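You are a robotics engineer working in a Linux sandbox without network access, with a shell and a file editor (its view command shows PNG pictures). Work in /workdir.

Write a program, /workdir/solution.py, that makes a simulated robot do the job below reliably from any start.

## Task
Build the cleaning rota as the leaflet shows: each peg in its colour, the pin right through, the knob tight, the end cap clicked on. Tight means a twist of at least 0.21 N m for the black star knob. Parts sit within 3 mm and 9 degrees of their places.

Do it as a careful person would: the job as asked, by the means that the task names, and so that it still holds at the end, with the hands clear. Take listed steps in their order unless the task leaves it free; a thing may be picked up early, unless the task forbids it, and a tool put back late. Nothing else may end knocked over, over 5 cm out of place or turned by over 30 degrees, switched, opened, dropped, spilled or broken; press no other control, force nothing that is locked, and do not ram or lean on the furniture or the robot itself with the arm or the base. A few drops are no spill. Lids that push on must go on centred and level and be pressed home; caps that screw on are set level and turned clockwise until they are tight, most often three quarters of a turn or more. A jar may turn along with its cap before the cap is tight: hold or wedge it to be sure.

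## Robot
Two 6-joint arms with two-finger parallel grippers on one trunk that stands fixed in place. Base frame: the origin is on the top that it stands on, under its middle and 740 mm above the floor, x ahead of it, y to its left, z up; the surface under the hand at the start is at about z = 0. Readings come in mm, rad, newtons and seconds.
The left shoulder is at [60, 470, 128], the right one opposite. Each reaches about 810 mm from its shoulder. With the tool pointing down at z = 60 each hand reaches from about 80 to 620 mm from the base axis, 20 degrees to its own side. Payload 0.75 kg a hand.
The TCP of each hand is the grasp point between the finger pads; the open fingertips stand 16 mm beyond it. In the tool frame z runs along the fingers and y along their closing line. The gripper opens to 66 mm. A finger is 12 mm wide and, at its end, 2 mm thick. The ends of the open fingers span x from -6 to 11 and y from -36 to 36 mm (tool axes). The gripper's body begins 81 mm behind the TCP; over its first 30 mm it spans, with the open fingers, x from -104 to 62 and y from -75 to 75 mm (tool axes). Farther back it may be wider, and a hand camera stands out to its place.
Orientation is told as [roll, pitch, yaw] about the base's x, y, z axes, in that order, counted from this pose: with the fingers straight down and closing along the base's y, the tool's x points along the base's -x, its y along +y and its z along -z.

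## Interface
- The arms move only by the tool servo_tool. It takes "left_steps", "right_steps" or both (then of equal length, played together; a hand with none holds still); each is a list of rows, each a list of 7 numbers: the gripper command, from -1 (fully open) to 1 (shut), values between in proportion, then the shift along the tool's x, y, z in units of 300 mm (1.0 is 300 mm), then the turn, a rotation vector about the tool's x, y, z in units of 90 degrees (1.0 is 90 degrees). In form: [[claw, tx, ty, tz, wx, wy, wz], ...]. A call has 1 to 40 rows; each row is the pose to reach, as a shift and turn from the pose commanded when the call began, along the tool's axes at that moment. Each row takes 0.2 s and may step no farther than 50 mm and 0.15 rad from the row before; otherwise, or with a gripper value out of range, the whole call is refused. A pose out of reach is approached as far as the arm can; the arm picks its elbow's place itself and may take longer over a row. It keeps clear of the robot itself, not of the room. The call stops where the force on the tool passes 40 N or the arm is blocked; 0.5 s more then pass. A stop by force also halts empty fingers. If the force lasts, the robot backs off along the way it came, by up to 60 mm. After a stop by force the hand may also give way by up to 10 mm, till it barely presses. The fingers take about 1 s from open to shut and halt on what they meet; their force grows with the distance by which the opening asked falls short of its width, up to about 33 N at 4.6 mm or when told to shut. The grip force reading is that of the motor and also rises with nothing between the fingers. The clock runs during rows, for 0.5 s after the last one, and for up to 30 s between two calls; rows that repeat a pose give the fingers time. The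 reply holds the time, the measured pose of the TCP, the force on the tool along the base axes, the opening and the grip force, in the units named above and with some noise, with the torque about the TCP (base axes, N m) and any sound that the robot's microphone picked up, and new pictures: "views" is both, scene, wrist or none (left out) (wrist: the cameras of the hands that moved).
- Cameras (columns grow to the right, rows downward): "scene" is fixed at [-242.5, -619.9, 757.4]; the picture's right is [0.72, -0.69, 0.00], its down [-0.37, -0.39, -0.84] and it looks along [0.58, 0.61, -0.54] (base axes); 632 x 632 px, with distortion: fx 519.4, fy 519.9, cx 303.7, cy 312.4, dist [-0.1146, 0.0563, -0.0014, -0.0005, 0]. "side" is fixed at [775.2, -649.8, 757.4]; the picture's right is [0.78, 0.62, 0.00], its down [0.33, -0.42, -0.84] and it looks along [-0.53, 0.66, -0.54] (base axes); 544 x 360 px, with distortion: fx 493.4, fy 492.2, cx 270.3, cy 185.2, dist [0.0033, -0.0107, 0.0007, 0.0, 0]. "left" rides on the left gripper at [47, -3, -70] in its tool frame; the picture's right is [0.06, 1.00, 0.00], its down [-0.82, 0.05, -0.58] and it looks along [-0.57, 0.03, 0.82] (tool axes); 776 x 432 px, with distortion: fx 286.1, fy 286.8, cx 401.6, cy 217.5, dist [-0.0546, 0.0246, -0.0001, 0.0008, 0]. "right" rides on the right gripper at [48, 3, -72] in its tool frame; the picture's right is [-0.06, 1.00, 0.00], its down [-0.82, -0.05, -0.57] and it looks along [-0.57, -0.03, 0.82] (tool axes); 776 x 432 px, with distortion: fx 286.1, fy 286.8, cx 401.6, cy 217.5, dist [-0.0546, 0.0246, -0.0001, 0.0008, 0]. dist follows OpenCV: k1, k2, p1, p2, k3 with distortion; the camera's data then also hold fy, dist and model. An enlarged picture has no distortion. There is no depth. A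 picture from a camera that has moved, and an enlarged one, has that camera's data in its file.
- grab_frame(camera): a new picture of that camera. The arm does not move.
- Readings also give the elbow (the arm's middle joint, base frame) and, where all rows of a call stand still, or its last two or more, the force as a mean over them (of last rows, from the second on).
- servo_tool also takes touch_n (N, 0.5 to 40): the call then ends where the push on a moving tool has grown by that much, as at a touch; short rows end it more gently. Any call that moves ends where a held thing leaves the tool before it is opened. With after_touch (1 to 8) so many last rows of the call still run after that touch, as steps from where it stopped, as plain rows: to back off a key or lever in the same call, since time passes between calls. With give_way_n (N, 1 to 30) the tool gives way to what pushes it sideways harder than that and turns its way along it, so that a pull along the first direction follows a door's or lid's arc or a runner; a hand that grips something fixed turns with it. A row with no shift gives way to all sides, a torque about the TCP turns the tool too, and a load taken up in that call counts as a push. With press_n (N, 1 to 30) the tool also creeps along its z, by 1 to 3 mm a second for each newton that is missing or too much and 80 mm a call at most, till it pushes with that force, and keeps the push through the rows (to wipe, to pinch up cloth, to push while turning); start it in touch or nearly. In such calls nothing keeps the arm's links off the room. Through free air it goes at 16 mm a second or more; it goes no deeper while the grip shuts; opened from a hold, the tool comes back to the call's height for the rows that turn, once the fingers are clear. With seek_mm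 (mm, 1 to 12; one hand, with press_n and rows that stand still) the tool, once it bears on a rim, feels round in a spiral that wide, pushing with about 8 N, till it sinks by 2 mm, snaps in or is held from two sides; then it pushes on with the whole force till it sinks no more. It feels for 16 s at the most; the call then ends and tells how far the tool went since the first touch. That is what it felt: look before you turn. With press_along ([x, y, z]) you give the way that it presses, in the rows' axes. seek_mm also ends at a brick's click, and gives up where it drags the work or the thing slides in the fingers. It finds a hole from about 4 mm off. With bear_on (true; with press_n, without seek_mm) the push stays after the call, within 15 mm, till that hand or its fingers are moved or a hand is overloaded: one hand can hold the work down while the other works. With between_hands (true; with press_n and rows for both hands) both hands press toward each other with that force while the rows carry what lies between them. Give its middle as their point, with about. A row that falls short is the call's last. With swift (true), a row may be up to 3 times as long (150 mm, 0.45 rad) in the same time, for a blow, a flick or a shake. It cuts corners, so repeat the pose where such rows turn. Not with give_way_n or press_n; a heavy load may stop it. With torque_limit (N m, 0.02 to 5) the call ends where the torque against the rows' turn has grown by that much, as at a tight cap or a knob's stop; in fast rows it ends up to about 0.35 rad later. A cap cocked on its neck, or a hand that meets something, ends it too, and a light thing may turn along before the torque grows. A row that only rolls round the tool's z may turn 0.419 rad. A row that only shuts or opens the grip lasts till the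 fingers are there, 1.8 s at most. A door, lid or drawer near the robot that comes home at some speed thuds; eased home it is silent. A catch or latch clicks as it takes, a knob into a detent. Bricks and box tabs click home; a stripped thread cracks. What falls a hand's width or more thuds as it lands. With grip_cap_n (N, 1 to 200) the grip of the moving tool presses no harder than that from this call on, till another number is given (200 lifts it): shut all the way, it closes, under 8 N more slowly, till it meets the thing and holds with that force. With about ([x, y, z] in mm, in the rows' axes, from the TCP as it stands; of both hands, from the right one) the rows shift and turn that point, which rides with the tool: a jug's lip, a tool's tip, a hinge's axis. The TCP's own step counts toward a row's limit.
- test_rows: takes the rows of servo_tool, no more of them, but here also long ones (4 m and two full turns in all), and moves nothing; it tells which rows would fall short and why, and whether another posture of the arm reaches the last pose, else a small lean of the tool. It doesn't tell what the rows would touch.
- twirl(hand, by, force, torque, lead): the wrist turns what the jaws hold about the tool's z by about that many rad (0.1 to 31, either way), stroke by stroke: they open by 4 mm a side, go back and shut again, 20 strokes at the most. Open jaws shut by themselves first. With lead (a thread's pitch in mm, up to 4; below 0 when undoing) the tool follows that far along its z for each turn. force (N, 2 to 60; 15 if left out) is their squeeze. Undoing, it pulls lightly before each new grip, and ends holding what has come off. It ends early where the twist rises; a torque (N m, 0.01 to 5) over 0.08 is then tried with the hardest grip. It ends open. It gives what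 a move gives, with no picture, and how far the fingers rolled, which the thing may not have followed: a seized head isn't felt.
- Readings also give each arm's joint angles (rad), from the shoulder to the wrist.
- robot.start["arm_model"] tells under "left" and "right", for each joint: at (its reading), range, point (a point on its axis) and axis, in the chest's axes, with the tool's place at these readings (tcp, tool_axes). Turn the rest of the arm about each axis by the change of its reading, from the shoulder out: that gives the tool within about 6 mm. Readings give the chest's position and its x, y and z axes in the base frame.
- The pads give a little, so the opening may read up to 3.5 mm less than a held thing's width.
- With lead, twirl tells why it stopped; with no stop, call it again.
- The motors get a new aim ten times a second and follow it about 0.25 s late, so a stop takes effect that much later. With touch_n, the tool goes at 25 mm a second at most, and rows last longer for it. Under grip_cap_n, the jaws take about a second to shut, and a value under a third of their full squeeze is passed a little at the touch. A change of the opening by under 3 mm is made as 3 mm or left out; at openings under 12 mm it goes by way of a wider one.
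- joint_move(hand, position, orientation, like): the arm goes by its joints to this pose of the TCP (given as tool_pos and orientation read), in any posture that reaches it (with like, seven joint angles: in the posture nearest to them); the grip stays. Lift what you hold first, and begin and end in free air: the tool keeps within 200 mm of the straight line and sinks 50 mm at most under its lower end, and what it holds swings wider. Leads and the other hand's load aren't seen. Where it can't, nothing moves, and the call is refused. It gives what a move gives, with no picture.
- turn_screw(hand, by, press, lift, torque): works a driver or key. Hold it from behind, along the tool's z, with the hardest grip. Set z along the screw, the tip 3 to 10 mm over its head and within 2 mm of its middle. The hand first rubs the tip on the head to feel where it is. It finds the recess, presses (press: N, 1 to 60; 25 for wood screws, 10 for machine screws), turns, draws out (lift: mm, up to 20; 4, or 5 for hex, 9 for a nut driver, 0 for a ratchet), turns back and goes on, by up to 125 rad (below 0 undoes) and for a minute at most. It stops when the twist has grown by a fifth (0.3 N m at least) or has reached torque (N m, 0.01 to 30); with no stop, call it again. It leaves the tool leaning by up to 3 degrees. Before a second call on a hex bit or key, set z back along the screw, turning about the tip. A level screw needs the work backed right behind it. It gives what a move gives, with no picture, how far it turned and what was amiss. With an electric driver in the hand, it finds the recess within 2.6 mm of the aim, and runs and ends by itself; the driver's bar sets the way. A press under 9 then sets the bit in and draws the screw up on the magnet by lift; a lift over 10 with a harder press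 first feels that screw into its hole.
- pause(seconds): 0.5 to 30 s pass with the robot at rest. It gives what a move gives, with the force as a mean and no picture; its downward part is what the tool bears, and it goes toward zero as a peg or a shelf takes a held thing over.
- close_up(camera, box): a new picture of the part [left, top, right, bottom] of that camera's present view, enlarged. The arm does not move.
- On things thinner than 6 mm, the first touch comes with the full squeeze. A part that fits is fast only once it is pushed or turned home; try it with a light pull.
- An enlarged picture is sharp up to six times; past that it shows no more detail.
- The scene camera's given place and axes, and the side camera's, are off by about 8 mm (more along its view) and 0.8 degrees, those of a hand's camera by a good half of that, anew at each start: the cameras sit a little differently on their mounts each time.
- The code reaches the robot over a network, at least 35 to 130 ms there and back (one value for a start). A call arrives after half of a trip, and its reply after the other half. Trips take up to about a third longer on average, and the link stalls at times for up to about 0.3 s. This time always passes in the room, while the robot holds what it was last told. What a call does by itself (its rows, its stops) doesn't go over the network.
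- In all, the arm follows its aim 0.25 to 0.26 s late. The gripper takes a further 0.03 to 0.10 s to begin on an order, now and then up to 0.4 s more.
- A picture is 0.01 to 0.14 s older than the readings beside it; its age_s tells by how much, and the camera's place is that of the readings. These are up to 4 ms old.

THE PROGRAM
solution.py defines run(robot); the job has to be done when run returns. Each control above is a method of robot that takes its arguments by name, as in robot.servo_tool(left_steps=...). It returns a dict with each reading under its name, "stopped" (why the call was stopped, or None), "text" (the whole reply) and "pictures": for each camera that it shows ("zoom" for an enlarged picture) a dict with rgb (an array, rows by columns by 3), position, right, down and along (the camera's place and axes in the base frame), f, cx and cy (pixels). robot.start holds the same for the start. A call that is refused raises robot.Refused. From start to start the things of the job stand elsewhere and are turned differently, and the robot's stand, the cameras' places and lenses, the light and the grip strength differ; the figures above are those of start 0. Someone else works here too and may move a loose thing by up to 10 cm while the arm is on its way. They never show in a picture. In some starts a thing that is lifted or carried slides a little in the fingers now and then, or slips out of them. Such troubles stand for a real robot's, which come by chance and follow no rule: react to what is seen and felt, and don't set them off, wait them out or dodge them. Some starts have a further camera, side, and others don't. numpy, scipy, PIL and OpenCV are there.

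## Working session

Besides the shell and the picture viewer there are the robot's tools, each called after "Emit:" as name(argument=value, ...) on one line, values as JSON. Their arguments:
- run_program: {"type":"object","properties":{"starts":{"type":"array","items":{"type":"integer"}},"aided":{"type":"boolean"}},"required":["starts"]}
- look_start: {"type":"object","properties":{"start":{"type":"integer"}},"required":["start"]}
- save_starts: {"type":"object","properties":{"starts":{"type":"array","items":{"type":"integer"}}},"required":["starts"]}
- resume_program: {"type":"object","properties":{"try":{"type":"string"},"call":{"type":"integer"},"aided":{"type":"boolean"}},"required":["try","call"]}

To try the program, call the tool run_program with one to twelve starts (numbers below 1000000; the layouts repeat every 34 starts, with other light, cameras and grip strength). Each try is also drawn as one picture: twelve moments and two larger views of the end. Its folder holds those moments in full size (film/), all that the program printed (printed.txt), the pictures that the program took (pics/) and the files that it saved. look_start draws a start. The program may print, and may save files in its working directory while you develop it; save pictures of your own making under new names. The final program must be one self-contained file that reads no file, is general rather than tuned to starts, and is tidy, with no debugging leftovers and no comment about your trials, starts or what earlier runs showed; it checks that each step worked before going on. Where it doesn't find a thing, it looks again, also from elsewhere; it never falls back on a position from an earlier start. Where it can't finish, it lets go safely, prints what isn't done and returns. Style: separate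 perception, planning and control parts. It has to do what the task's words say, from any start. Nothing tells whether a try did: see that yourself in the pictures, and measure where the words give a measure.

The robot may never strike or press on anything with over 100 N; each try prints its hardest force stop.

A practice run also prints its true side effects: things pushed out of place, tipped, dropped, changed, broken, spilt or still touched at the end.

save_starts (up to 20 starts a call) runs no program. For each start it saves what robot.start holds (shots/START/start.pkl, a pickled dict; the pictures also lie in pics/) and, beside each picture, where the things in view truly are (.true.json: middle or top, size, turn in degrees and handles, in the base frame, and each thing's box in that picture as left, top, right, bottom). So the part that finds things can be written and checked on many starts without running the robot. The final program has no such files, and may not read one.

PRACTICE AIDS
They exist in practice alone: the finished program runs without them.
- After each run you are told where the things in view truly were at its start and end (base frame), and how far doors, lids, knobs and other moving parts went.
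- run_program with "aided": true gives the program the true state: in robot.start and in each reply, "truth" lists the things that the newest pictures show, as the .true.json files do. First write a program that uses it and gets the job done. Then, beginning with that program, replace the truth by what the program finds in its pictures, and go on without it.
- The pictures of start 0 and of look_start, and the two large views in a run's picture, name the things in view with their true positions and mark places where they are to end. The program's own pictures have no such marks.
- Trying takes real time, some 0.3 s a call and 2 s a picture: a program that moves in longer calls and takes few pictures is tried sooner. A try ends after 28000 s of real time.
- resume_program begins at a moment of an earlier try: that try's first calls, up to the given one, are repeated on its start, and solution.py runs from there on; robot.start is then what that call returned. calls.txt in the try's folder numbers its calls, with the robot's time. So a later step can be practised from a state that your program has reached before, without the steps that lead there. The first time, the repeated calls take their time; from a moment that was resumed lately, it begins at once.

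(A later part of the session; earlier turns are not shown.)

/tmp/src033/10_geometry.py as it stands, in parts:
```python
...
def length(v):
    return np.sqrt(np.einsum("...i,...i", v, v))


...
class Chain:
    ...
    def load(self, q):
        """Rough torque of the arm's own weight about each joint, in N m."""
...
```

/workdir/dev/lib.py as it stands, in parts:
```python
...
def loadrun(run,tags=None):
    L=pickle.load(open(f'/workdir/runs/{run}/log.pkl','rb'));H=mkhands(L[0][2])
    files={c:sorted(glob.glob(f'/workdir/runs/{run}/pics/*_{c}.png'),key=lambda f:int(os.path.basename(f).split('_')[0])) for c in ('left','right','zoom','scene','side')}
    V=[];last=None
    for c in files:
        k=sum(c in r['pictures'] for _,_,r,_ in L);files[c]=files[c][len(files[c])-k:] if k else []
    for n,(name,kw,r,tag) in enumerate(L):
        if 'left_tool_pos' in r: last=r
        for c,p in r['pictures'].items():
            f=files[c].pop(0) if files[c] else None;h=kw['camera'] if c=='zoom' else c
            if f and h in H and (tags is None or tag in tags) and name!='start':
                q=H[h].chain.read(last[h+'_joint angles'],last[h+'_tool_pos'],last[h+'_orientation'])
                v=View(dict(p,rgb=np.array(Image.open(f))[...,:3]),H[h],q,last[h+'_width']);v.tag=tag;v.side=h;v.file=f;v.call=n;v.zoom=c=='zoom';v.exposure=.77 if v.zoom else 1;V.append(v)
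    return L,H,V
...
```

Emit:
run_program(starts=[3,5,7,8,10,13,29], aided=true)

```text
start 3: the program ran to its end; ended at 1466 s after 904 calls; force stops 0; side effects: none; picture: runs/033_start3/film.png
truly, at the start (base frame, mm): rota board middle [372.0, 348.0, 55.0], turned -78.0 degrees; flat spacer middle [255.0, -9.0, 4.0], turned 168.0 degrees; rota disc middle [227.0, 599.0, 14.0], turned 78.0 degrees; red room peg middle [321.0, 72.0, 26.0], turned -90.0 degrees; orange room peg middle [369.0, 118.0, 26.0], turned -90.0 degrees; yellow room peg middle [321.0, 164.0, 26.0], turned -90.0 degrees; green room peg middle [325.0, -44.0, 20.0], turned -138.0 degrees; blue room peg middle [369.0, 72.0, 26.0], turned -90.0 degrees; purple room peg middle [321.0, 118.0, 26.0], turned -90.0 degrees; black room peg middle [369.0, 164.0, 26.0], turned -90.0 degrees; white room peg middle [474.0, -66.0, 20.0], turned 8.0 degrees; red pointer middle [370.0, 550.0, 4.0], turned 0.0 degrees; lock pin middle [607.0, 54.0, 7.0], turned -29.0 degrees; tall collar middle [222.0, 141.0, 10.0], turned 64.0 degrees; title plate middle [455.0, 132.0, 31.0], turned -94.0 degrees; black star knob middle [149.0, 54.0, 8.0], turned -165.0 degrees
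truly, at the end (base frame, mm): rota board middle [370.0, 349.0, 55.0], turned -78.0 degrees; flat spacer middle [361.0, 346.0, 22.0], turned 170.0 degrees; rota disc middle [361.0, 346.0, 40.0], turned -77.0 degrees; red room peg middle [418.0, 336.0, 41.0], turned -22.0 degrees; orange room peg middle [395.0, 299.0, 41.0], turned -98.0 degrees; yellow room peg middle [351.0, 289.0, 41.0], turned -10.0 degrees; green room peg middle [314.0, 313.0, 41.0], turned -38.0 degrees; blue room peg middle [304.0, 355.0, 41.0], turned -139.0 degrees; purple room peg middle [327.0, 393.0, 41.0], turned -62.0 degrees; black room peg middle [370.0, 403.0, 41.0], turned -53.0 degrees; white room peg middle [409.0, 380.0, 41.0], turned -13.0 degrees; red pointer middle [338.0, 340.0, 58.0], turned -74.0 degrees; lock pin middle [329.0, 338.0, 49.0], turned 146.0 degrees; tall collar middle [361.0, 346.0, 72.0], turned 144.0 degrees; title plate middle [481.0, 373.0, 41.0], turned -78.0 degrees; black star knob middle [361.0, 346.0, 89.0], turned -167.0 degrees
knob: it is not right down
knob: it is not right down
The rota is built.

start 5: the program ran to its end; ended at 1372 s after 932 calls; force stops 0; side effects: none; picture: runs/033_start5/film.png
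truly, at the start (base frame, mm): rota board middle [335.0, 250.0, 55.0], turned -90.0 degrees; flat spacer middle [140.0, 269.0, 4.0], turned 118.0 degrees; rota disc middle [303.0, 579.0, 14.0], turned -154.0 degrees; red room peg middle [321.0, -28.0, 26.0], turned -90.0 degrees; orange room peg middle [369.0, 18.0, 26.0], turned -90.0 degrees; yellow room peg middle [315.0, 105.0, 20.0], turned 149.0 degrees; green room peg middle [214.0, -65.0, 20.0], turned -71.0 degrees; blue room peg middle [369.0, -28.0, 26.0], turned -90.0 degrees; purple room peg middle [215.0, 7.0, 10.0], turned 111.0 degrees; black room peg middle [417.0, 98.0, 20.0], turned 40.0 degrees; white room peg middle [263.0, -41.0, 20.0], turned 104.0 degrees; red pointer middle [476.0, 466.0, 4.0], turned -162.0 degrees; lock pin middle [332.0, -184.0, 7.0], turned -91.0 degrees; tall collar middle [484.0, -167.0, 10.0], turned -173.0 degrees; title plate middle [470.0, 55.0, 31.0], turned -87.0 degrees; black star knob middle [152.0, 93.0, 8.0], turned -119.0 degrees
truly, at the end (base frame, mm): rota board middle [334.0, 251.0, 55.0], turned -90.0 degrees; flat spacer middle [324.0, 251.0, 22.0], turned -133.0 degrees; rota disc middle [325.0, 251.0, 40.0], turned -89.0 degrees; red room peg middle [379.0, 230.0, 41.0], turned -113.0 degrees; orange room peg middle [348.0, 198.0, 41.0], turned -142.0 degrees; yellow room peg middle [303.0, 198.0, 41.0], turned 168.0 degrees; green room peg middle [272.0, 228.0, 41.0], turned 87.0 degrees; blue room peg middle [271.0, 273.0, 41.0], turned -98.0 degrees; purple room peg middle [302.0, 304.0, 41.0], turned 5.0 degrees; black room peg middle [346.0, 305.0, 41.0], turned 34.0 degrees; white room peg middle [378.0, 274.0, 41.0], turned 94.0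 degrees; red pointer middle [300.0, 250.0, 58.0], turned -89.0 degrees; lock pin middle [291.0, 251.0, 48.0], turned 173.0 degrees; tall collar middle [324.0, 251.0, 72.0], turned -47.0 degrees; title plate middle [447.0, 252.0, 41.0], turned -90.0 degrees; black star knob middle [324.0, 251.0, 89.0], turned -102.0 degrees
spacer: it does not go in
The rota is built.

start 7: the program ran to its end; ended at 1516 s after 945 calls; force stops 0; side effects: none; picture: runs/033_start7/film.png
truly, at the start (base frame, mm): rota board middle [204.0, 171.0, 55.0], turned 165.0 degrees; flat spacer middle [117.0, -68.0, 4.0], turned 36.0 degrees; rota disc middle [261.0, 439.0, 14.0], turned 16.0 degrees; red room peg middle [321.0, -128.0, 26.0], turned -90.0 degrees; orange room peg middle [369.0, -82.0, 26.0], turned -90.0 degrees; yellow room peg middle [209.0, -47.0, 20.0], turned 178.0 degrees; green room peg middle [328.0, -280.0, 20.0], turned 71.0 degrees; blue room peg middle [369.0, -128.0, 26.0], turned -90.0 degrees; purple room peg middle [321.0, -82.0, 26.0], turned -90.0 degrees; black room peg middle [369.0, -36.0, 26.0], turned -90.0 degrees; white room peg middle [377.0, -223.0, 10.0], turned 179.0 degrees; red pointer middle [510.0, 434.0, 4.0], turned 38.0 degrees; lock pin middle [549.0, -205.0, 7.0], turned 102.0 degrees; tall collar middle [462.0, -253.0, 10.0], turned 117.0 degrees; title plate middle [456.0, -49.0, 31.0], turned -96.0 degrees; black star knob middle [250.0, -141.0, 8.0], turned -105.0 degrees
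truly, at the end (base frame, mm): rota board middle [203.0, 174.0, 55.0], turned 165.0 degrees; flat spacer middle [206.0, 184.0, 22.0], turned 70.0 degrees; rota disc middle [205.0, 183.0, 40.0], turned 165.0 degrees; red room peg middle [170.0, 138.0, 41.0], turned -78.0 degrees; orange room peg middle [148.0, 176.0, 41.0], turned -129.0 degrees; yellow room peg middle [160.0, 219.0, 41.0], turned -142.0 degrees; green room peg middle [198.0, 241.0, 41.0], turned 72.0 degrees; blue room peg middle [241.0, 229.0, 41.0], turned 178.0 degrees; purple room peg middle [263.0, 190.0, 41.0], turned -156.0 degrees; black room peg middle [251.0, 147.0, 41.0], turned -156.0 degrees; white room peg middle [213.0, 126.0, 41.0], turned -179.0 degrees; red pointer middle [212.0, 207.0, 58.0], turned 162.0 degrees; lock pin middle [214.0, 216.0, 48.0], turned -116.0 degrees; tall collar middle [205.0, 184.0, 72.0], turned 1.0 degrees; title plate middle [173.0, 64.0, 41.0], turned 165.0 degrees; black star knob middle [205.0, 184.0, 89.0], turned 43.0 degrees
red peg: it is not in its place, or has jolted others out of theirs
The rota is built.

start 8: the program ran to its end; ended at 1392 s after 885 calls; force stops 0; side effects: none; picture: runs/033_start8/film.png
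truly, at the start (base frame, mm): rota board middle [339.0, 382.0, 55.0], turned -87.0 degrees; flat spacer middle [193.0, 86.0, 4.0], turned 45.0 degrees; rota disc middle [219.0, 670.0, 14.0], turned 113.0 degrees; red room peg middle [192.0, 32.0, 20.0], turned 78.0 degrees; orange room peg middle [372.0, 127.0, 26.0], turned -88.0 degrees; yellow room peg middle [325.0, 223.0, 10.0], turned 1.0 degrees; green room peg middle [327.0, 33.0, 26.0], turned -88.0 degrees; blue room peg middle [373.0, 81.0, 26.0], turned -88.0 degrees; purple room peg middle [324.0, 125.0, 26.0], turned -88.0 degrees; black room peg middle [370.0, 173.0, 26.0], turned -88.0 degrees; white room peg middle [378.0, -60.0, 20.0], turned 169.0 degrees; red pointer middle [453.0, 557.0, 4.0], turned 52.0 degrees; lock pin middle [587.0, -55.0, 7.0], turned 77.0 degrees; tall collar middle [178.0, 352.0, 10.0], turned 17.0 degrees; title plate middle [446.0, 166.0, 31.0], turned -105.0 degrees; black star knob middle [111.0, 133.0, 8.0], turned 12.0 degrees
truly, at the end (base frame, mm): rota board middle [338.0, 382.0, 55.0], turned -87.0 degrees; flat spacer middle [328.0, 381.0, 22.0], turned 89.0 degrees; rota disc middle [329.0, 381.0, 40.0], turned -87.0 degrees; red room peg middle [384.0, 362.0, 41.0], turned 141.0 degrees; orange room peg middle [354.0, 329.0, 41.0], turned -61.0 degrees; yellow room peg middle [310.0, 327.0, 41.0], turned -13.0 degrees; green room peg middle [276.0, 356.0, 41.0], turned -142.0 degrees; blue room peg middle [274.0, 401.0, 41.0], turned -131.0 degrees; purple room peg middle [304.0, 434.0, 41.0], turned -65.0 degrees; black room peg middle [349.0, 436.0, 41.0], turned -82.0 degrees; white room peg middle [381.0, 407.0, 41.0], turned -92.0 degrees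; red pointer middle [304.0, 380.0, 58.0], turned -87.0 degrees; lock pin middle [295.0, 380.0, 48.0], turned 172.0 degrees; tall collar middle [329.0, 381.0, 72.0], turned 60.0 degrees; title plate middle [451.0, 390.0, 41.0], turned -87.0 degrees; black star knob middle [328.0, 382.0, 89.0], turned 159.0 degrees
knob: it is not where it was
The rota is built.

start 10: the program ran to its end; ended at 1593 s after 1012 calls; force stops 0; side effects: none; picture: runs/033_start10/film.png
truly, at the start (base frame, mm): rota board middle [364.0, 153.0, 55.0], turned -85.0 degrees; flat spacer middle [161.0, 64.0, 4.0], turned 152.0 degrees; rota disc middle [284.0, 433.0, 14.0], turned 142.0 degrees; red room peg middle [321.0, -128.0, 26.0], turned -90.0 degrees; orange room peg middle [369.0, -82.0, 26.0], turned -90.0 degrees; yellow room peg middle [245.0, -24.0, 20.0], turned 158.0 degrees; green room peg middle [447.0, -235.0, 20.0], turned -87.0 degrees; blue room peg middle [369.0, -128.0, 26.0], turned -90.0 degrees; purple room peg middle [260.0, -81.0, 20.0], turned -88.0 degrees; black room peg middle [353.0, 8.0, 10.0], turned -156.0 degrees; white room peg middle [282.0, -249.0, 20.0], turned -163.0 degrees; red pointer middle [470.0, 454.0, 4.0], turned -88.0 degrees; lock pin middle [528.0, -208.0, 7.0], turned 152.0 degrees; tall collar middle [180.0, -25.0, 10.0], turned -72.0 degrees; title plate middle [451.0, -51.0, 31.0], turned -81.0 degrees; black star knob middle [124.0, -222.0, 8.0], turned -50.0 degrees
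truly, at the end (base frame, mm): rota board middle [365.0, 153.0, 55.0], turned -86.0 degrees; flat spacer middle [354.0, 152.0, 22.0], turned -159.0 degrees; rota disc middle [355.0, 152.0, 40.0], turned -85.0 degrees; red room peg middle [410.0, 134.0, 42.0], turned 159.0 degrees; orange room peg middle [382.0, 101.0, 42.0], turned 6.0 degrees; yellow room peg middle [338.0, 97.0, 41.0], turned -144.0 degrees; green room peg middle [304.0, 125.0, 41.0], turned -136.0 degrees; blue room peg middle [299.0, 168.0, 42.0], turned 167.0 degrees; purple room peg middle [328.0, 203.0, 42.0], turned -101.0 degrees; black room peg middle [372.0, 207.0, 42.0], turned 27.0 degrees; white room peg middle [248.0, 446.0, 11.0], turned 145.0 degrees; red pointer middle [331.0, 150.0, 56.0], turned -85.0 degrees; lock pin middle [323.0, 150.0, 48.0], turned -73.0 degrees; tall collar middle [180.0, -25.0, 10.0], turned -72.0 degrees; title plate middle [451.0, -51.0, 31.0], turned -81.0 degrees; black star knob middle [124.0, -222.0, 8.0], turned -50.0 degrees
white peg: it is not where it was
black peg: it is not in its place, or has jolted others out of theirs
white peg: the fingers missed it
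white peg: the fingers missed it
board: row 1 steps farther than a row can; nothing moved
Not done: white peg, collar, knob, cap, plate

start 13: the program ran to its end; ended at 1007 s after 592 calls; force stops 0; side effects: none; picture: runs/033_start13/film.png
truly, at the start (base frame, mm): rota board middle [340.0, 148.0, 55.0], turned -91.0 degrees; flat spacer middle [472.0, -270.0, 4.0], turned -171.0 degrees; rota disc middle [287.0, 438.0, 14.0], turned 179.0 degrees; red room peg middle [328.0, -133.0, 26.0], turned -87.0 degrees; orange room peg middle [373.0, -84.0, 26.0], turned -87.0 degrees; yellow room peg middle [267.0, -11.0, 20.0], turned 113.0 degrees; green room peg middle [267.0, -159.0, 20.0], turned -137.0 degrees; blue room peg middle [376.0, -130.0, 26.0], turned -87.0 degrees; purple room peg middle [325.0, -87.0, 26.0], turned -87.0 degrees; black room peg middle [370.0, -39.0, 26.0], turned -87.0 degrees; white room peg middle [275.0, -235.0, 20.0], turned 176.0 degrees; red pointer middle [495.0, 395.0, 4.0], turned -83.0 degrees; lock pin middle [517.0, -157.0, 35.0], turned -74.0 degrees; tall collar middle [453.0, -146.0, 10.0], turned 74.0 degrees; title plate middle [447.0, -57.0, 31.0], turned -80.0 degrees; black star knob middle [180.0, -208.0, 8.0], turned -51.0 degrees
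truly, at the end (base frame, mm): rota board middle [340.0, 148.0, 55.0], turned -91.0 degrees; rota disc middle [330.0, 148.0, 40.0], turned -90.0 degrees; red room peg middle [383.0, 126.0, 42.0], turned 63.0 degrees; orange room peg middle [373.0, -84.0, 26.0], turned -87.0 degrees; yellow room peg middle [308.0, 95.0, 42.0], turned 143.0 degrees; green room peg middle [148.0, -89.0, 11.0], turned -126.0 degrees; blue room peg middle [3.0, 350.0, 10.0], turned -56.0 degrees; purple room peg middle [326.0, -87.0, 26.0], turned -87.0 degrees; black room peg middle [351.0, 202.0, 42.0], turned -79.0 degrees; white room peg middle [397.0, 77.0, 29.0], turned 23.0 degrees; red pointer middle [306.0, 148.0, 56.0], turned -90.0 degrees; lock pin middle [297.0, 149.0, 48.0], turned -145.0 degrees; tall collar middle [453.0, -146.0, 10.0], turned 74.0 degrees; title plate middle [447.0, -57.0, 31.0], turned -80.0 degrees; black star knob middle [180.0, -208.0, 8.0], turned -51.0 degrees; end cap middle [463.0, 338.0, 8.0], turned -143.0 degrees
yellow peg: it is not in its place, or has jolted others out of theirs
blue peg: the fingers missed it
board: row 1 steps farther than a row can; nothing moved
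board: row 1 steps farther than a row can; nothing moved
board: row 1 steps farther than a row can; nothing moved
Not done: orange peg, green peg, blue peg, purple peg, white peg, collar, knob, cap, plate

start 29: the program ran to its end; ended at 1299 s after 721 calls; force stops 0; side effects: none; picture: runs/033_start29/film.png
truly, at the start (base frame, mm): rota board middle [335.0, 244.0, 55.0], turned 99.0 degrees; flat spacer middle [164.0, 7.0, 4.0], turned -179.0 degrees; rota disc middle [300.0, 501.0, 14.0], turned 130.0 degrees; red room peg middle [242.0, -77.0, 20.0], turned -163.0 degrees; orange room peg middle [369.0, -32.0, 26.0], turned -90.0 degrees; yellow room peg middle [216.0, 47.0, 20.0], turned 89.0 degrees; green room peg middle [298.0, -185.0, 20.0], turned -80.0 degrees; blue room peg middle [369.0, -78.0, 26.0], turned -90.0 degrees; purple room peg middle [269.0, -29.0, 10.0], turned 85.0 degrees; black room peg middle [319.0, 72.0, 20.0], turned -75.0 degrees; white room peg middle [352.0, -203.0, 20.0], turned 71.0 degrees; red pointer middle [485.0, 463.0, 4.0], turned -100.0 degrees; lock pin middle [506.0, -84.0, 7.0], turned 72.0 degrees; tall collar middle [259.0, -208.0, 10.0], turned 172.0 degrees; title plate middle [475.0, 33.0, 31.0], turned -87.0 degrees; black star knob middle [241.0, -135.0, 8.0], turned -94.0 degrees
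truly, at the end (base frame, mm): rota board middle [335.0, 244.0, 55.0], turned 99.0 degrees; flat spacer middle [345.0, 245.0, 22.0], turned -111.0 degrees; rota disc middle [344.0, 245.0, 40.0], turned 99.0 degrees; red room peg middle [288.0, 258.0, 42.0], turned -125.0 degrees; orange room peg middle [314.0, 294.0, 42.0], turned -27.0 degrees; yellow room peg middle [357.0, 302.0, 41.0], turned 92.0 degrees; green room peg middle [393.0, 275.0, 41.0], turned -147.0 degrees; blue room peg middle [400.0, 232.0, 41.0], turned 76.0 degrees; purple room peg middle [374.0, 196.0, 42.0], turned -11.0 degrees; black room peg middle [331.0, 188.0, 42.0], turned -75.0 degrees; white room peg middle [373.0, -301.0, 20.0], turned 62.0 degrees; red pointer middle [369.0, 250.0, 56.0], turned 100.0 degrees; lock pin middle [377.0, 251.0, 48.0], turned -136.0 degrees; tall collar middle [259.0, -208.0, 10.0], turned 172.0 degrees; title plate middle [475.0, 33.0, 31.0], turned -87.0 degrees; black star knob middle [241.0, -135.0, 8.0], turned -94.0 degrees
disc: stopped in row 4 (left hand): the held thing left the tool; the commanded pose is now the measured one
white peg: it is not where it was
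white peg: the fingers cannot get at it
white peg: the fingers cannot get at it
white peg: the fingers cannot get at it
Not done: white peg, collar, knob, cap, plate
```

```bash
cd /workdir; for s in 7 10 13; do echo == $s; grep -m1 -B46 "jolted" runs/033_start$s/trace.txt | grep -v "track \(board\|spacer\|pointer\|pin\)\|zoom" | cut -c1-110; done
```

```text
== 7
341   track disc  #113 s0.73 v0.39 [-0.2 -0.3 0.1 0 0.1 0.1]
342   down 28 0.09 0.26 -0.45 4.8
343   down 25 0.14 -0.01 1.83 3.1
344   down 22 -0.56 0.46 2.83 4.0
346   held #114 s0.80 v0.50 [0.1 0 -0.1 -0.1 0.1 0] or #115 s0.80 v0.50 [0.1 0 -0.1 -0.1 0.1 0]
346   track disc  #118 s0.69 v0.31 [0 -0.1 -0.1 0 0 0]
347   down 19.5 -0.47 -0.12 0.64 3.5
348   down 17.8 -0.05 1.16 3.60 3.5
349   down 16.9 -0.05 1.17 2.78 1.1
350   down 16.3 -0.07 1.00 2.32 1.3
353   held #120 s0.80 v0.50 [0 0 -0.1 0 -0.3 0] or #121 s0.80 v0.50 [0 0 -0.1 0 -0.3 0]
353   track disc  #123 s0.73 v0.37 [0.1 0.1 0 0 0 0.2]
354   down 28 0.34 0.62 0.58 2.0
355   down 25 -0.48 0.48 1.15 1.4
356   down 22 -0.66 -0.54 -0.34 3.3
358   held #124 s0.79 v0.50 [0.0 0 0 0 0.1 0] or #125 s0.79 v0.50 [0 0 0 0 0.1 0]
358   track disc  #128 s0.69 v0.33 [0 -0.1 0 0 0 0]
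359   down 19.5 -0.36 -0.29 0.59 3.6
360   down 17.8 -0.08 0.30 2.60 4.1
361   down 15 0.07 0.35 3.66 3.9
362   down 13 -0.25 0.94 4.54 2.7
363   down 10.5 -0.28 0.36 2.60 4.0
364   down 8.6 0.09 0.99 3.88 2.3
365   down 6.6 0.12 0.42 2.10 3.5
366   down 4.7 0.12 0.75 3.06 3.4
367   down 2.7 0.29 0.36 1.53 3.2
368   down 0.8 0.36 -0.03 2.29 5.3
371   track disc  #130 s0.69 v0.44 [0.5 0.4 0 0 0 -4.2]
371   track red peg  #131 s0.62 v0.57 [-0.5 0.7 -0.6 0.5 -0.1 -0.2]
371   hole green peg #132 s0.66 v1.00
381   track disc  #135 s0.79 v2.05 [0 0.7 0.2 0.1 0.1 0]
381   track red peg  #138 s0.57 v1.49 [-0.1 -0.1 0.5 -0.2 0 -0.3]
381   hole green peg #139 s0.85 v2.50
381   hole white peg #140 s0.83 v3.00
381 SETBACK red peg it is not in its place, or has jolted others out of theirs
== 10
552 BLACK PEG right -87.0 2.7 relay t744 cpu88
555   track black peg  #237 s0.61 v0.79 [0.2 0.3 -0.2 0 0 -0.3]
560   shut 19.4 [-0.9 -0.2 -0.9] [-0.3 0.2 0.5]
562   held #238 s0.76 v0.58 [0.2 -0.2 0 0 0.6 -0.4] or #239 s0.76 v0.58 [0.2 -0.2 -0.1 0 1.2 -0.4]
565   held #240 s0.82 v0.58 [0 0.1 0.1 0 -0.1 -0.2] or #241 s0.82 v0.58 [0 0.1 0.1 0 -0.1 -0.2]
572   track black peg  #242 s0.69 v0.81 [-0.2 0.1 -0.3 0 0 0.4]
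574 BLACK PEG left 53.0 1.4  t824 cpu90
577   track black peg  #243 s0.70 v0.83 [-0.4 -0.1 0 0 0 -0.1]
582   shut 19.4 [0.2 -0.6 -0.6] [0.3 0 0.5]
584   held #244 s0.68 v0.39 [0.3 -0.1 -0.3 0 0.3 0] or #245 s0.66 v0.39 [0.5 -0.1 -0.6 0 0.4 0]
588   held #246 s0.72 v0.39 [0.0 0.1 -0.3 -0.1 -0.3 -0.2] or #247 s0.72 v0.39 [0.1 0.1 -0.5 -0.1 -0.3 -0.2]
588   track disc  #249 s0.75 v0.43 [0.2 0 -0.2 0 0 0.1]
589   down 28 1.55 -0.91 0.61 3.5
590   down 25 2.97 -1.32 3.84 1.9
591   down 22 1.97 -0.86 1.25 1.5
593   held #250 s0.74 v0.39 [0.1 0 -0.6 -0.1 -0.9 -0.2] or #251 s0.72 v0.43 [1.0 -0.1 -3.4 0.1 -3.5 0]
593   track disc  #254 s0.78 v0.46 [0.0 0 0 0 0 0]
594   down 19.5 0.69 -0.84 -0.18 4.0
595   down 17.8 0.48 -0.42 -0.06 3.9
596   down 16.9 0.51 -0.62 -0.30 2.9
597   down 16.3 0.46 -0.35 -0.05 2.7
598   down 15 0.17 -0.34 -0.11 4.2
599   down 13 0.14 -0.34 -0.97 4.6
600   down 10.5 -0.04 -0.42 -0.25 3.6
601   down 8.6 0.32 -0.23 0.07 3.9
602   down 6.6 0.27 0.05 0.12 3.8
603   down 4.7 0.77 -0.25 0.33 3.3
604   down 2.7 0.18 -0.17 0.06 3.0
605   down 0.8 0.32 -0.07 -0.16 4.7
608   track disc  #256 s0.65 v0.47 [-0.3 0.3 -0.3 0.1 0 0.7]
608   track black peg  #257 s0.53 v0.59 [0.1 -0.1 0 -0.1 0.3 -0.2]
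608   hole blue peg #258 s0.79 v1.00
616   track disc  #261 s0.69 v1.87 [-0.2 -1.0 0.6 0 -0.1 0]
616   hole red peg #264 s0.67 v2.78
616   hole green peg #265 s0.65 v3.00
616   hole blue peg #266 s0.69 v2.33
616   track black peg  #267 s0.55 v1.74 [0.6 -0.2 -0.2 -0.2 -0.3 0]
616   hole white peg #268 s0.85 v2.00
616 SETBACK black peg it is not in its place, or has jolted others out of theirs
== 13
447   down 25 1.23 0.04 1.78 1.8
448   down 22 1.09 0.48 0.65 4.6
450   held #155 s0.60 v0.59 [0.0 0 0 0.2 0 -0.1] or #156 s0.60 v0.59 [0.0 0 0 0.2 0 -0.1]
450   track disc  #159 s0.72 v0.40 [0.1 0 0 0 0 0]
451   down 19.5 1.29 1.19 1.06 4.3
452   down 17.8 0.32 0.69 -0.13 3.7
453   down 16.9 0.14 0.87 0.41 3.5
454   down 16.3 0.26 0.74 0.53 4.3
457   held #161 s0.63 v0.60 [0.0 0 -0.1 0.2 -0.5 -0.1] or #162 s0.63 v0.60 [0.0 0 -0.2 0.1 -0.5 -0.1]
457   track disc  #164 s0.71 v0.43 [0.0 0 0 0 0 0]
458   down 28 1.80 1.44 4.21 -1.6
459   down 25 1.56 1.54 2.64 2.3
460   down 22 0.76 0.75 0.45 3.0
462   held #165 s0.64 v0.59 [0 0 0 0.1 0 0] or #166 s0.64 v0.59 [0 0 0.1 0.1 0.1 0]
462   track disc  #169 s0.73 v0.40 [0 -0.1 0 0 0.1 0]
463   down 19.5 0.20 0.40 -0.12 3.7
464   down 17.8 0.00 0.31 0.08 3.4
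465   down 15 -0.64 -0.49 -1.05 4.9
466   down 13 -1.03 -0.60 -1.40 5.2
467   down 10.5 -1.05 0.06 0.84 4.3
468   down 8.6 -1.11 0.09 0.12 5.0
469   down 6.6 -0.90 -0.54 -0.81 4.9
470   down 4.7 -0.51 0.29 0.44 4.6
471   down 2.7 -0.52 0.21 -0.15 3.7
472   down 0.8 -0.46 0.23 -0.49 5.0
475   track disc  #171 s0.74 v0.51 [-0.3 -0.9 -0.3 0 0 2.0]
475   track yellow peg  #172 s0.70 v0.59 [0.1 -0.2 0.4 0 0.2 -0.2]
475   hole red peg #173 s0.65 v1.00
485   track disc  #176 s0.69 v1.95 [0 0.2 0.4 0.1 0 0]
485   hole red peg #179 s0.82 v3.00
485   track yellow peg  #180 s0.52 v1.54 [-0.3 0 -0.9 0 -0.4 0]
485   hole green peg #181 s0.80 v3.00
485   hole blue peg #182 s0.84 v2.67
485   track black peg  #183 s0.54 v1.75 [0.5 -0.2 0.2 0.2 0.9 -0.1]
485   hole white peg #184 s0.85 v2.67
485 SETBACK yellow peg it is not in its place, or has jolted others out of theirs
```

```bash
cd /workdir/dev && python3 ev.py 033_start7 033_start10 033_start13 2>&1 | cut -c1-160 | head -50; cat > t84.py <<'EOF'
import sys,glob,numpy as np
for f in sorted(glob.glob('/workdir/runs/%s/trace.txt'%sys.argv[1])):
    o=[];peg=False
    for l in open(f):
        t=l.split()
        if len(t)>2 and t[1].isupper() and t[1] not in('SOUND','STOP'):
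            peg=t[2]=='PEG'
            if peg: o.append([])
        if peg and t[1]=='down' and float(t[2])<16: o[-1].append(np.hypot(float(t[3]),float(t[4])))
    print(f.split('/')[3],*['%.2f'%np.sqrt(np.mean(np.square(x))) for x in o if x])
EOF
python3 t84.py '033*'
```

```text
== 033_start7
50 spacer L0 | 85 disc L0 | 123 pointer L15 | 161 pin R-87> | 182 pin L53 | 214 white R-87> | 234 white L53 | 278 green R0> | 298 green L-15 | 330 red R-15
   369 [r z57 w30] disc(1) -1 0 0 -4 0; green(1) 33 102 -29 -150 102; white(1) 18 18 9 14 87
   370 [r z106 w30] green(1) 49 170 -4 -110 -15
   371 [r z106 w30] green(1) 9 38 0 -180 0
   372 [r z259 w30] green(1) 2 8 0 0 0
381 SETBACK red peg it is not in its place, or has jolted others out of theirs
442 white L53
   479 [l z58 w20] disc(1) 1 0 0 2 0
484 green L53 | 518 blue L37 | 562 black L-15 | 591 yellow L0 | 620 orange L-15 | 649 purple L-15 | 692 collar R37 | 730 knob L28
   808 [l z101 w27] board(1) -1 3 0 0 0
   828 [l z101 w27] disc(1) -1 2 0 2 0
828 STOP stopped in row 20 (left hand): the torque grew by the amount asked; th
838 STOP stopped in row 5 (left hand): the torque grew by the amount asked; the
847 STOP stopped in row 4 (left hand): the torque grew by the amount asked; the
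853 cap L0
889 SOUND snap
894 plate R-15
945 END cpu 116 mem 428
== 033_start10
13 STOP stopped in row 13 (right hand): the arm was blocked (hand on the other
49 spacer L0 | 96 disc L0 | 133 pointer L0 | 166 pin R-87> | 187 pin L53 | 232 white R0>
234 SETBACK white peg it is not where it was
295 white R-87> | 316 white L53
   422 [l z60 w19] disc(1) 0 0 0 2 0
432 green R-28
   482 [r z58 w19] disc(1) 0 0 0 -2 0
488 red L-28 | 520 blue L-28 | 552 black R-87> | 574 black L53
   600 [l z58 w19] green(1) -93 -42 -26 66 91
   601 [l z55 w19] red(1) 5 6 16 -48 25; green(1) 9 -38 -6 -84 -3; white(1) 56 15 -3 -164 140
   602 [l z53 w19] red(1) 39 14 -30 133 62; blue(1) 24 10 7 23 88; white(1) -33 107 -19 147 -54
   603 [l z51 w19] white(1) -83 76 -10 -144 0
   604 [l z50 w19] white(1) -59 42 0 0 0
   605 [l z48 w19] white(1) -32 23 0 -180 0
   606 [l z47 w30] white(1) -7 4 0 -180 0
616 SETBACK black peg it is not in its place, or has jolted others out of their
676 white L53
687 SETBACK white peg the fingers missed it
746 red L70> | 766 red L53 | 796 blue L53 | 829 yellow L0 | 871 orange L-28 | 901 purple L-15 | 932 green R-87> | 954 green L53 | 999 white L-45
1008 SETBACK white peg the fingers missed it
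1009 SETBACK board row 1 steps farther than a row can; nothing moved
1010 END cpu 160 mem 614
== 033_start13
52 spacer R0> | 73 spacer L0 | 109 disc L0 | 145 pointer L0 | 178 pin R45
   209 [r z75 w15] disc(1) 0 1 0 -2 0
212 white R0> | 233 white L0 | 264 green R-28 | 297 red L-28 | 330 blue R0> | 349 blue L-15 | 380 black R0> | 401 black L0 | 433 yellow R-28
   467 [r z65 w19] disc(1) 0 0 0 2 0; red(1) 29 11 5 73 131; green(1) -21 -27 -10 -85 93; blue(1) -60 -37 6 168 134; white(1) 49 -64 -9 -67 103
   468 [r z64 w19] red(1) -7 84 -18 -11 -42; green(1) -37 -71 -3 151 -5; blue(1) -145 125 -37 -4 -45; white(1) -37 -28 -4 -179 -14
   469 [r z63 w19] red(1) -44 68 -16 -22 -4; green(1) -43 -82 -17 169 1; blue(1) -70 91 -1 177 0
   470 [r z60 w19] red(1) -22 59 -2 4 4; green(1) -24 -32 0 -180 0
033_start10 1.11 0.66 0.41 0.47 0.43 0.48 0.41 0.29 0.48 0.30 0.34
033_start13 0.56 0.44 0.64 0.38 0.34 0.90 0.37
033_start29 0.43 0.45 0.37 0.29 0.40 0.51 0.59
033_start3 0.48 0.39 0.40 0.39 0.27 0.45 0.45 0.29
033_start5 0.35 0.33 0.62 0.33 0.54 0.41 0.23 0.49
033_start7 0.37 0.49 0.65 1.06 0.54 0.63 0.19 0.29 0.45 0.46
033_start8 0.39 0.38 0.30 0.32 0.42 0.41 0.38 0.37
```

```bash
cd /workdir/dev && cat > t85.py <<'EOF'
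from lib import *
for d in sorted(glob.glob('/workdir/runs/0[1-9]*')):
    try: L=pickle.load(open(d+'/log.pkl','rb'))
    except Exception: continue
    T={};seat={};ev=[];ins=0;last=-99
    for n,(name,kw,r,_) in enumerate(L):
        for t in r.get('truth',[]): T[t['name']]=t
        if 'rota disc' not in T: continue
        D=T['rota disc']
        for t in r.get('truth',[]):
            if 'room' in t['name']:
                k=t['name'];s=39<t['centre'][2]<46 and t['tilt']<10 and length(np.subtract(t['centre'],D['centre'])[:2])<62
                if s and seat.get(k)is False: ins+=1
                if seat.get(k) and not s and t['tilt']>15:
                    if n-last>12: ev.append([n,sum(seat.values()),[]])
                    ev[-1][2].append(k[:3]);last=n
                seat[k]=bool(s)
    if ins or ev:
        S=T.get('flat spacer');print(os.path.basename(d),'ins',ins,'rel','%s'%((S['yaw']-D['yaw'])%45 if S and S['centre'][2]==22 else None),'sp-board',S and 'rota board' in T and (S['yaw']-T['rota board']['yaw'])%45,'knob',T.get('black star knob',{}).get('centre',[0]*3)[2],ev)
EOF
python3 t85.py; grep -h -A3 "SPACER left" ../runs/03[013]*/trace.txt | grep shut | awk '{printf "%s ",$3}'
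```

```text
010_start0 ins 4 rel 6.0 sp-board 6.0 knob 95.0 []
011_start0 ins 4 rel None sp-board 7.0 knob 89.0 []
012_start0 ins 4 rel None sp-board 6.0 knob 89.0 []
013_start0 ins 4 rel None sp-board 4.0 knob 8.0 [[54, 4, ['red']]]
014_start0 ins 8 rel None sp-board 4.0 knob 8.0 [[40, 4, ['red']]]
015_start0 ins 4 rel None sp-board 4.0 knob 8.0 [[11, 4, ['red', 'yel', 'gre']]]
016_start0 ins 8 rel 37.0 sp-board 9.0 knob 8.0 []
017_start0 ins 4 rel None sp-board 4.0 knob 8.0 [[18, 3, ['red', 'ora', 'yel']]]
018_start0 ins 4 rel None sp-board 6.0 knob 89.0 []
019_start0 ins 3 rel 0.0 sp-board 43.0 knob 8.0 [[293, 2, ['red']]]
019_start2 ins 3 rel 8.0 sp-board 13.0 knob 8.0 [[603, 2, ['ora', 'yel']]]
020_start0 ins 9 rel 36.0 sp-board 32.0 knob 8.0 [[401, 4, ['red', 'blu', 'whi']], [939, 2, ['gre']]]
020_start12 ins 4 rel 28.0 sp-board 24.0 knob 8.0 [[1123, 1, ['ora']], [1497, 2, ['pur']]]
020_start5 ins 10 rel 22.0 sp-board 19.0 knob 8.0 [[356, 3, ['gre', 'whi']], [451, 5, ['yel']], [711, 3, ['ora', 'bla']]]
020_start7 ins 7 rel 4.0 sp-board 2.0 knob 8.0 [[665, 6, ['ora', 'yel']]]
021_start0 ins 9 rel 26.0 sp-board 25.0 knob 8.0 [[182, 7, ['red', 'ora', 'yel', 'blu', 'whi']]]
022_start0 ins 11 rel None sp-board 4.0 knob 8.0 [[54, 7, ['red', 'yel', 'bla', 'whi', 'ora']]]
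023_start0 ins 13 rel None sp-board 4.0 knob 8.0 [[106, 6, ['gre', 'blu', 'bla', 'whi']]]
025_start0 ins 8 rel None sp-board 4.0 knob 8.0 []
026_start0 ins 9 rel None sp-board 4.0 knob 8.0 []
028_start0 ins 42 rel None sp-board 4.0 knob 8.0 [[894, 8, ['ora', 'gre', 'pur', 'red']]]
029_start0 ins 8 rel None sp-board 7.0 knob 89.0 []
030_start1 ins 8 rel 5.0 sp-board 6.0 knob 94.0 [[655, 8, ['red', 'yel', 'blu', 'pur', 'bla']]]
030_start12 ins 8 rel 42.0 sp-board 40.0 knob 8.0 [[352, 1, ['whi']]]
030_start2 ins 11 rel 22.0 sp-board 24.0 knob 8.0 [[456, 5, ['red', 'gre', 'bla', 'whi']], [789, 2, ['pur']]]
030_start27 ins 9 rel 12.0 sp-board 14.0 knob 96.0 []
030_start4 ins 8 rel 3.0 sp-board 5.0 knob 8.0 [[297, 1, ['whi']], [430, 3, ['red']]]
031_start1 ins 8 rel 24.0 sp-board 22.0 knob 89.0 []
031_start12 ins 10 rel 36.0 sp-board 32.0 knob 8.0 [[424, 5, ['red', 'whi']], [569, 4, ['yel', 'gre', 'bla', 'pur']]]
031_start17 ins 8 rel 7.0 sp-board 7.0 knob 89.0 []
031_start2 ins 8 rel 24.0 sp-board 24.0 knob 89.0 []
031_start27 ins 8 rel 15.0 sp-board 15.0 knob 89.0 []
031_start4 ins 8 rel 6.0 sp-board 8.0 knob 89.0 []
033_start10 ins 11 rel 16.0 sp-board 17.0 knob 8.0 [[600, 4, ['gre', 'red', 'whi', 'blu']]]
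033_start13 ins 7 rel 0.0 sp-board 1.0 knob 8.0 [[467, 5, ['red', 'gre', 'blu', 'whi']]]
033_start29 ins 7 rel 15.0 sp-board 15.0 knob 8.0 []
033_start3 ins 8 rel 22.0 sp-board 23.0 knob 89.0 []
033_start5 ins 8 rel 1.0 sp-board 2.0 knob 89.0 []
033_start7 ins 10 rel 40.0 sp-board 40.0 knob 89.0 [[369, 3, ['gre', 'whi']]]
033_start8 ins 8 rel 41.0 sp-board 41.0 knob 89.0 []
29.9 30.8 30.1 30.2 28.7 30.8 29.4 29.0 30.8 28.7 30.6 28.6 30.8 30.1 30.4 29.9 30.7 29.4 
```

```bash
cd /workdir && ls -t dev/x*.py | head -3; tail -n 32 runs/032_start0/solution.py | cut -c1-170; cat > /tmp/sol_exp.py <<'EOF'
import pickle, numpy as np
def run(robot):
    L = []
    def rec(tag, r, cmd): L.append((tag, cmd, r['right_tool_pos'], r['right_orientation'], r['t'], r['stopped'], ' / '.join(l for l in r['text'].split('\n') if not l.startswith(('left_', 'right_', 'chest', 't:')))[:300]))
    def jm(tag, p): rec(tag, robot.joint_move(hand='right', position=list(map(float, p)), orientation=[0, 0, 0]), list(p))
    for step in (0.08, 0.2, 0.45, 0.9):
        p = np.array([400., -470, 310])
        for k in range(5): p[2] -= 4; jm('pre', p)
        for k in range(30): p[2] -= step; jm('s%g' % step, p)
    for rows, n in ((1, 1), (3, 1), (1, 5)):
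        for rep in range(4):
            p = np.array([400., -470, 320])
            for k in range(4): p[2] -= 5; jm('pre', p)
            rec('p%d_%d' % (rows, n), robot.servo_tool(right_steps=[[-1, 0, 0, 0, 0, 0, 0]] * rows, press_n=n), None)
    pickle.dump(L, open('exp.pkl', 'wb'))
EOF
cp /tmp/sol_exp.py solution.py
```

```text
dev/xd.py
dev/xb.py
dev/xc.py
    arm.note(r)
    if r['stopped']: TRACE('STOP', r['stopped'])
    arm.aim, arm.slack = aim, np.clip(arm.slack + (aim - arm.aim) / arm.band(aim), -1, 1)
def jslide(arm, shift, point):
    band, jacobian = arm.band(arm.angles), arm.chain.jacobian(arm.angles, point)
    per_mm, order = np.linalg.inv(jacobian)[:, :3], np.zeros(3)
    for _ in range(60):
        pull = arm.slack * band + per_mm @ order
        moved = pull - np.clip(pull, -band, band)
        order += 0.7 * (arm.hand.as_read(shift) - jacobian[:3] @ moved)
    jmove(arm, arm.chain.solve(shifted(arm.chain.forward(arm.aim), order)))
def f2(v): return '[' + ' '.join('%.2f' % x for x in v) + ']'

def _run(robot):
    b = Builder(robot); arm = b.arms[1]; c = arm.chain; rng = np.random.default_rng(0); _B.clear(); STATE(b)
    far = robot.start['left_tool_pos'][0] != 343.0
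    q0 = c.solve(pose(c.shoulder * [1, 1, 0] + rot(2, -.3) @ [560 if far else 380, 0, 150], TOOL_DOWN @ rot(1, -.2) @ rot(0, .15)))
    way = np.array([1, 1, 1, 1, -1, 1.]); out = []
    def jm(aim, like):
        t = c.forward(aim); kw = {}
        if like is not None:
            l = np.zeros(7); l[Chain.JOINTS] = like * c.sign; kw['like'] = l.tolist()
        arm.note(robot.joint_move(hand=arm.side, position=t[:3, 3].tolist(), orientation=Rotation.from_matrix(t[:3, :3] @ TOOL_DOWN).as_euler('xyz').tolist(), **kw))
    steps = rng.uniform(2, 6, (16, 6)) * 1e-3 * way * [.6, .7, 1.5, 1.5, 2, 1.5]; aims = q0 + np.cumsum(steps, 0)
    for mode in 'AABCEF':
        jm(q0 - .06 * way, q0); jm(q0, q0)
        for aim in aims:
            d = rng.normal(size=6) * 1e-3 * [.7, .7, .7, 1.5, 1.5, 1.5] * (mode == 'B') + .15 * (mode == 'F')
            jm(aim, None if mode == 'C' else aim + d); q1 = arm.angles
            if mode == 'E': jm(aim, aim)
            out.append((mode, aim, d, q1, arm.angles))
    _pk.dump(out, open('out.pkl', 'wb'))
```

Emit:
run_program(starts=[0], aided=true)

```text
start 0: the program ran to its end; ended at 159 s after 200 calls; force stops 0; side effects: none; picture: runs/034_start0/film.png
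truly, at the start (base frame, mm): rota board middle [328.0, 367.0, 55.0], turned -89.0 degrees; flat spacer middle [160.0, -46.0, 4.0], turned -175.0 degrees; rota disc middle [236.0, 622.0, 14.0], turned -61.0 degrees; red room peg middle [321.0, 72.0, 26.0], turned -90.0 degrees; orange room peg middle [369.0, 118.0, 26.0], turned -90.0 degrees; yellow room peg middle [321.0, 164.0, 26.0], turned -90.0 degrees; green room peg middle [333.0, -40.0, 20.0], turned 119.0 degrees; blue room peg middle [369.0, 72.0, 26.0], turned -90.0 degrees; purple room peg middle [267.0, 210.0, 20.0], turned 39.0 degrees; black room peg middle [320.0, 207.0, 20.0], turned 96.0 degrees; white room peg middle [369.0, 26.0, 26.0], turned -90.0 degrees; red pointer middle [430.0, 675.0, 4.0], turned -118.0 degrees; lock pin middle [415.0, -35.0, 7.0], turned 80.0 degrees; tall collar middle [251.0, 167.0, 10.0], turned -4.0 degrees; title plate middle [430.0, 124.0, 31.0], turned -90.0 degrees; black star knob middle [226.0, 53.0, 8.0], turned 11.0 degrees
truly, at the end (base frame, mm): rota board middle [328.0, 367.0, 55.0], turned -89.0 degrees; flat spacer middle [160.0, -46.0, 4.0], turned -175.0 degrees; rota disc middle [236.0, 622.0, 14.0], turned -61.0 degrees; red room peg middle [321.0, 72.0, 26.0], turned -90.0 degrees; orange room peg middle [369.0, 118.0, 26.0], turned -90.0 degrees; yellow room peg middle [321.0, 164.0, 26.0], turned -90.0 degrees; green room peg middle [333.0, -40.0, 20.0], turned 119.0 degrees; blue room peg middle [369.0, 72.0, 26.0], turned -90.0 degrees; purple room peg middle [267.0, 210.0, 20.0], turned 39.0 degrees; black room peg middle [320.0, 207.0, 20.0], turned 96.0 degrees; white room peg middle [369.0, 26.0, 26.0], turned -90.0 degrees;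 red pointer middle [430.0, 675.0, 4.0], turned -118.0 degrees; lock pin middle [415.0, -35.0, 7.0], turned 80.0 degrees; tall collar middle [251.0, 167.0, 10.0], turned -4.0 degrees; title plate middle [430.0, 124.0, 31.0], turned -90.0 degrees; black star knob middle [226.0, 53.0, 8.0], turned 11.0 degrees
```

```bash
cd /workdir && python3 - <<'EOF'
import pickle,numpy as np
np.set_printoptions(precision=1,suppress=True,linewidth=200)
L=pickle.load(open('runs/034_start0/exp.pkl','rb'))
for tag in('s0.08','s0.2','s0.45','s0.9'):
    E=np.array([np.subtract(l[2],l[1]) for l in L if l[0]==tag]);print(tag,'dt',np.diff([l[4] for l in L if l[0]==tag]).mean().round(2),'std %.2f %.2f %.2f'%tuple(E.std(0)));print(' x',E[:,0]);print(' z',E[:,2])
for i,l in enumerate(L):
    if l[0][0]=='p' and l[0]!='pre': print(l[0],np.subtract(l[2],L[i-1][2]),np.subtract(l[2],L[i-1][1])[:2],round(l[4]-L[i-1][4],2),l[5],l[6][:150] if i>197 else '')
EOF
```

```text
s0.08 dt 0.77 std 0.16 0.13 0.14
 x [1.6 1.6 1.5 1.8 1.6 1.5 1.5 1.5 1.4 1.4 1.4 1.3 1.6 1.6 1.6 1.5 1.5 1.5 1.5 1.4 1.4 1.6 1.4 1.4 1.4 1.3 1.3 1.3 1.1 1. ]
 z [-5.3 -5.2 -5.3 -5.5 -5.3 -5.3 -5.2 -5.3 -5.2 -5.2 -5.1 -5.1 -5.4 -5.3 -5.3 -5.3 -5.2 -5.3 -5.2 -5.2 -5.1 -5.1 -5.2 -5.2 -5.2 -5.1 -5.1 -5.1 -5.7 -5.7]
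s0.2 dt 0.78 std 0.19 0.08 0.39
 x [1.4 1.4 1.4 1.6 1.6 1.5 1.5 1.6 1.6 1.6 1.6 1.5 1.4 1.3 1.3 1.2 1.3 1.3 1.3 1.2 1.6 1.6 1.5 1.3 1.2 1.2 1.1 1.1 1.  1. ]
 z [-5.7 -5.6 -5.4 -6.8 -6.6 -6.5 -6.3 -6.1 -6.  -5.8 -5.7 -5.5 -6.6 -6.4 -6.3 -6.1 -5.9 -5.8 -5.6 -5.4 -5.9 -5.7 -5.6 -6.4 -6.3 -6.1 -6.  -5.8 -5.6 -5.5]
s0.45 dt 0.78 std 0.15 0.10 0.47
 x [1.3 1.2 1.2 1.6 1.6 1.5 1.4 1.4 1.7 1.7 1.5 1.5 1.4 1.4 1.5 1.5 1.5 1.8 1.7 1.5 1.5 1.4 1.8 1.7 1.7 1.4 1.4 1.6 1.5 1.5]
 z [-5.4 -6.2 -5.8 -6.  -5.7 -6.  -5.7 -5.2 -6.  -5.6 -6.2 -5.8 -6.7 -6.3 -5.9 -7.  -6.7 -6.2 -5.9 -6.9 -6.5 -6.1 -5.8 -6.9 -6.6 -6.7 -6.4 -6.3 -6.9 -6.5]
s0.9 dt 0.77 std 0.24 0.11 0.71
 x [1.3 1.2 1.7 1.5 1.7 1.6 1.4 1.6 1.5 1.5 1.5 1.9 2.1 2.1 1.9 1.9 2.  2.  1.9 1.9 1.9 2.  2.  1.9 1.8 1.9 1.9 1.6 1.9 1.7]
 z [-6.3 -5.5 -5.4 -5.6 -6.1 -6.8 -6.4 -6.3 -6.9 -7.4 -6.5 -6.8 -7.  -7.2 -7.1 -6.3 -6.3 -6.8 -7.5 -7.4 -7.4 -6.9 -8.4 -7.5 -7.5 -7.1 -7.5 -7.7 -7.1 -8. ]
p1_1 [ 0.3 -0.1 -1.6] [ 1.9 -0.5] 0.8 None 
p1_1 [ 0.   0.  -0.3] [ 1.7 -0.5] 0.8 None 
p1_1 [ 0.   0.  -0.3] [ 2.  -0.4] 0.8 None 
p1_1 [-0.2 -0.2 -2. ] [ 1.9 -0.4] 0.8 None 
p3_1 [ 0.2  0.1 -1.7] [ 2.1 -0.3] 1.2 None 
p3_1 [ 0.5 -0.1 -1.6] [ 2.1 -0.3] 1.2 None 
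p3_1 [ 0.3 -0.1 -1.5] [ 1.8 -0.3] 1.2 None 
p3_1 [ 0.3 -0.1 -1.7] [ 2.  -0.3] 1.2 None 
p1_5 [ 0.7  0.1 -1.9] [ 2.4 -0.3] 0.9 None 
p1_5 [ 0.1  0.  -3.3] [ 2.  -0.3] 0.7 None 
p1_5 [ 0.4 -0.4 -2.7] [ 2.1 -0.5] 0.8 None 
p1_5 [ 0.2  0.1 -2.8] [ 2.1 -0.4] 0.8 None right joints allow a turn about the tool's z of: [2.967, -2.967]
```

```bash
cd /workdir && python3 - <<'EOF'
import pickle,numpy as np
np.set_printoptions(precision=1,suppress=True,linewidth=200)
L=pickle.load(open('runs/034_start0/exp.pkl','rb'))
E=np.array([np.subtract(l[2],l[1]) for l in L if l[0]=='pre'])[20:].reshape(12,4,3);print(E[:,2:,0].T,E[:,2:,2].T)
EOF
cat > solution.py <<'EOF'
import pickle, numpy as np
def run(robot):
    L = []
    def jm(tag, p, o):
        r = robot.joint_move(hand='right', position=list(map(float, p)), orientation=o); L.append((tag, list(p), r['right_tool_pos'], r['right_orientation'], r['right_joint angles'], o))
    for name, x, o in (('A', 330, [0, 0, 0]), ('B', 600, [0.1, -0.45, 0.2])):
        for step in (0.25, 0.5, 0.8, 1.3, 2, 3):
            p = np.array([x, -470., 250]) if name == 'A' else np.array([60 + 540 * np.cos(.7), -470 + 540 * np.sin(.7), 215])
            oo = o if name == 'A' else [o[0], o[1], o[2] + .7]
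            for k in range(5): p[2] -= 5; jm('pre', p, oo)
            for k in range(36 if step < 1 else 22): p[2] -= step; jm(name + '%g' % step, p, oo)
    pickle.dump(L, open('exp.pkl', 'wb'))
EOF
```

```text
[[1.3 1.4 1.6 1.3 1.2 1.5 1.4 1.5 1.6 1.3 1.4 1.4]
 [1.6 1.7 2.  2.1 1.9 1.6 1.5 1.7 1.7 1.9 1.7 1.9]] [[-4.2 -4.1 -4.3 -4.8 -4.9 -4.  -4.2 -4.9 -4.3 -5.2 -4.  -4.4]
 [-5.6 -6.3 -6.  -5.6 -5.5 -5.9 -5.9 -5.  -6.3 -5.4 -6.1 -6. ]]
```

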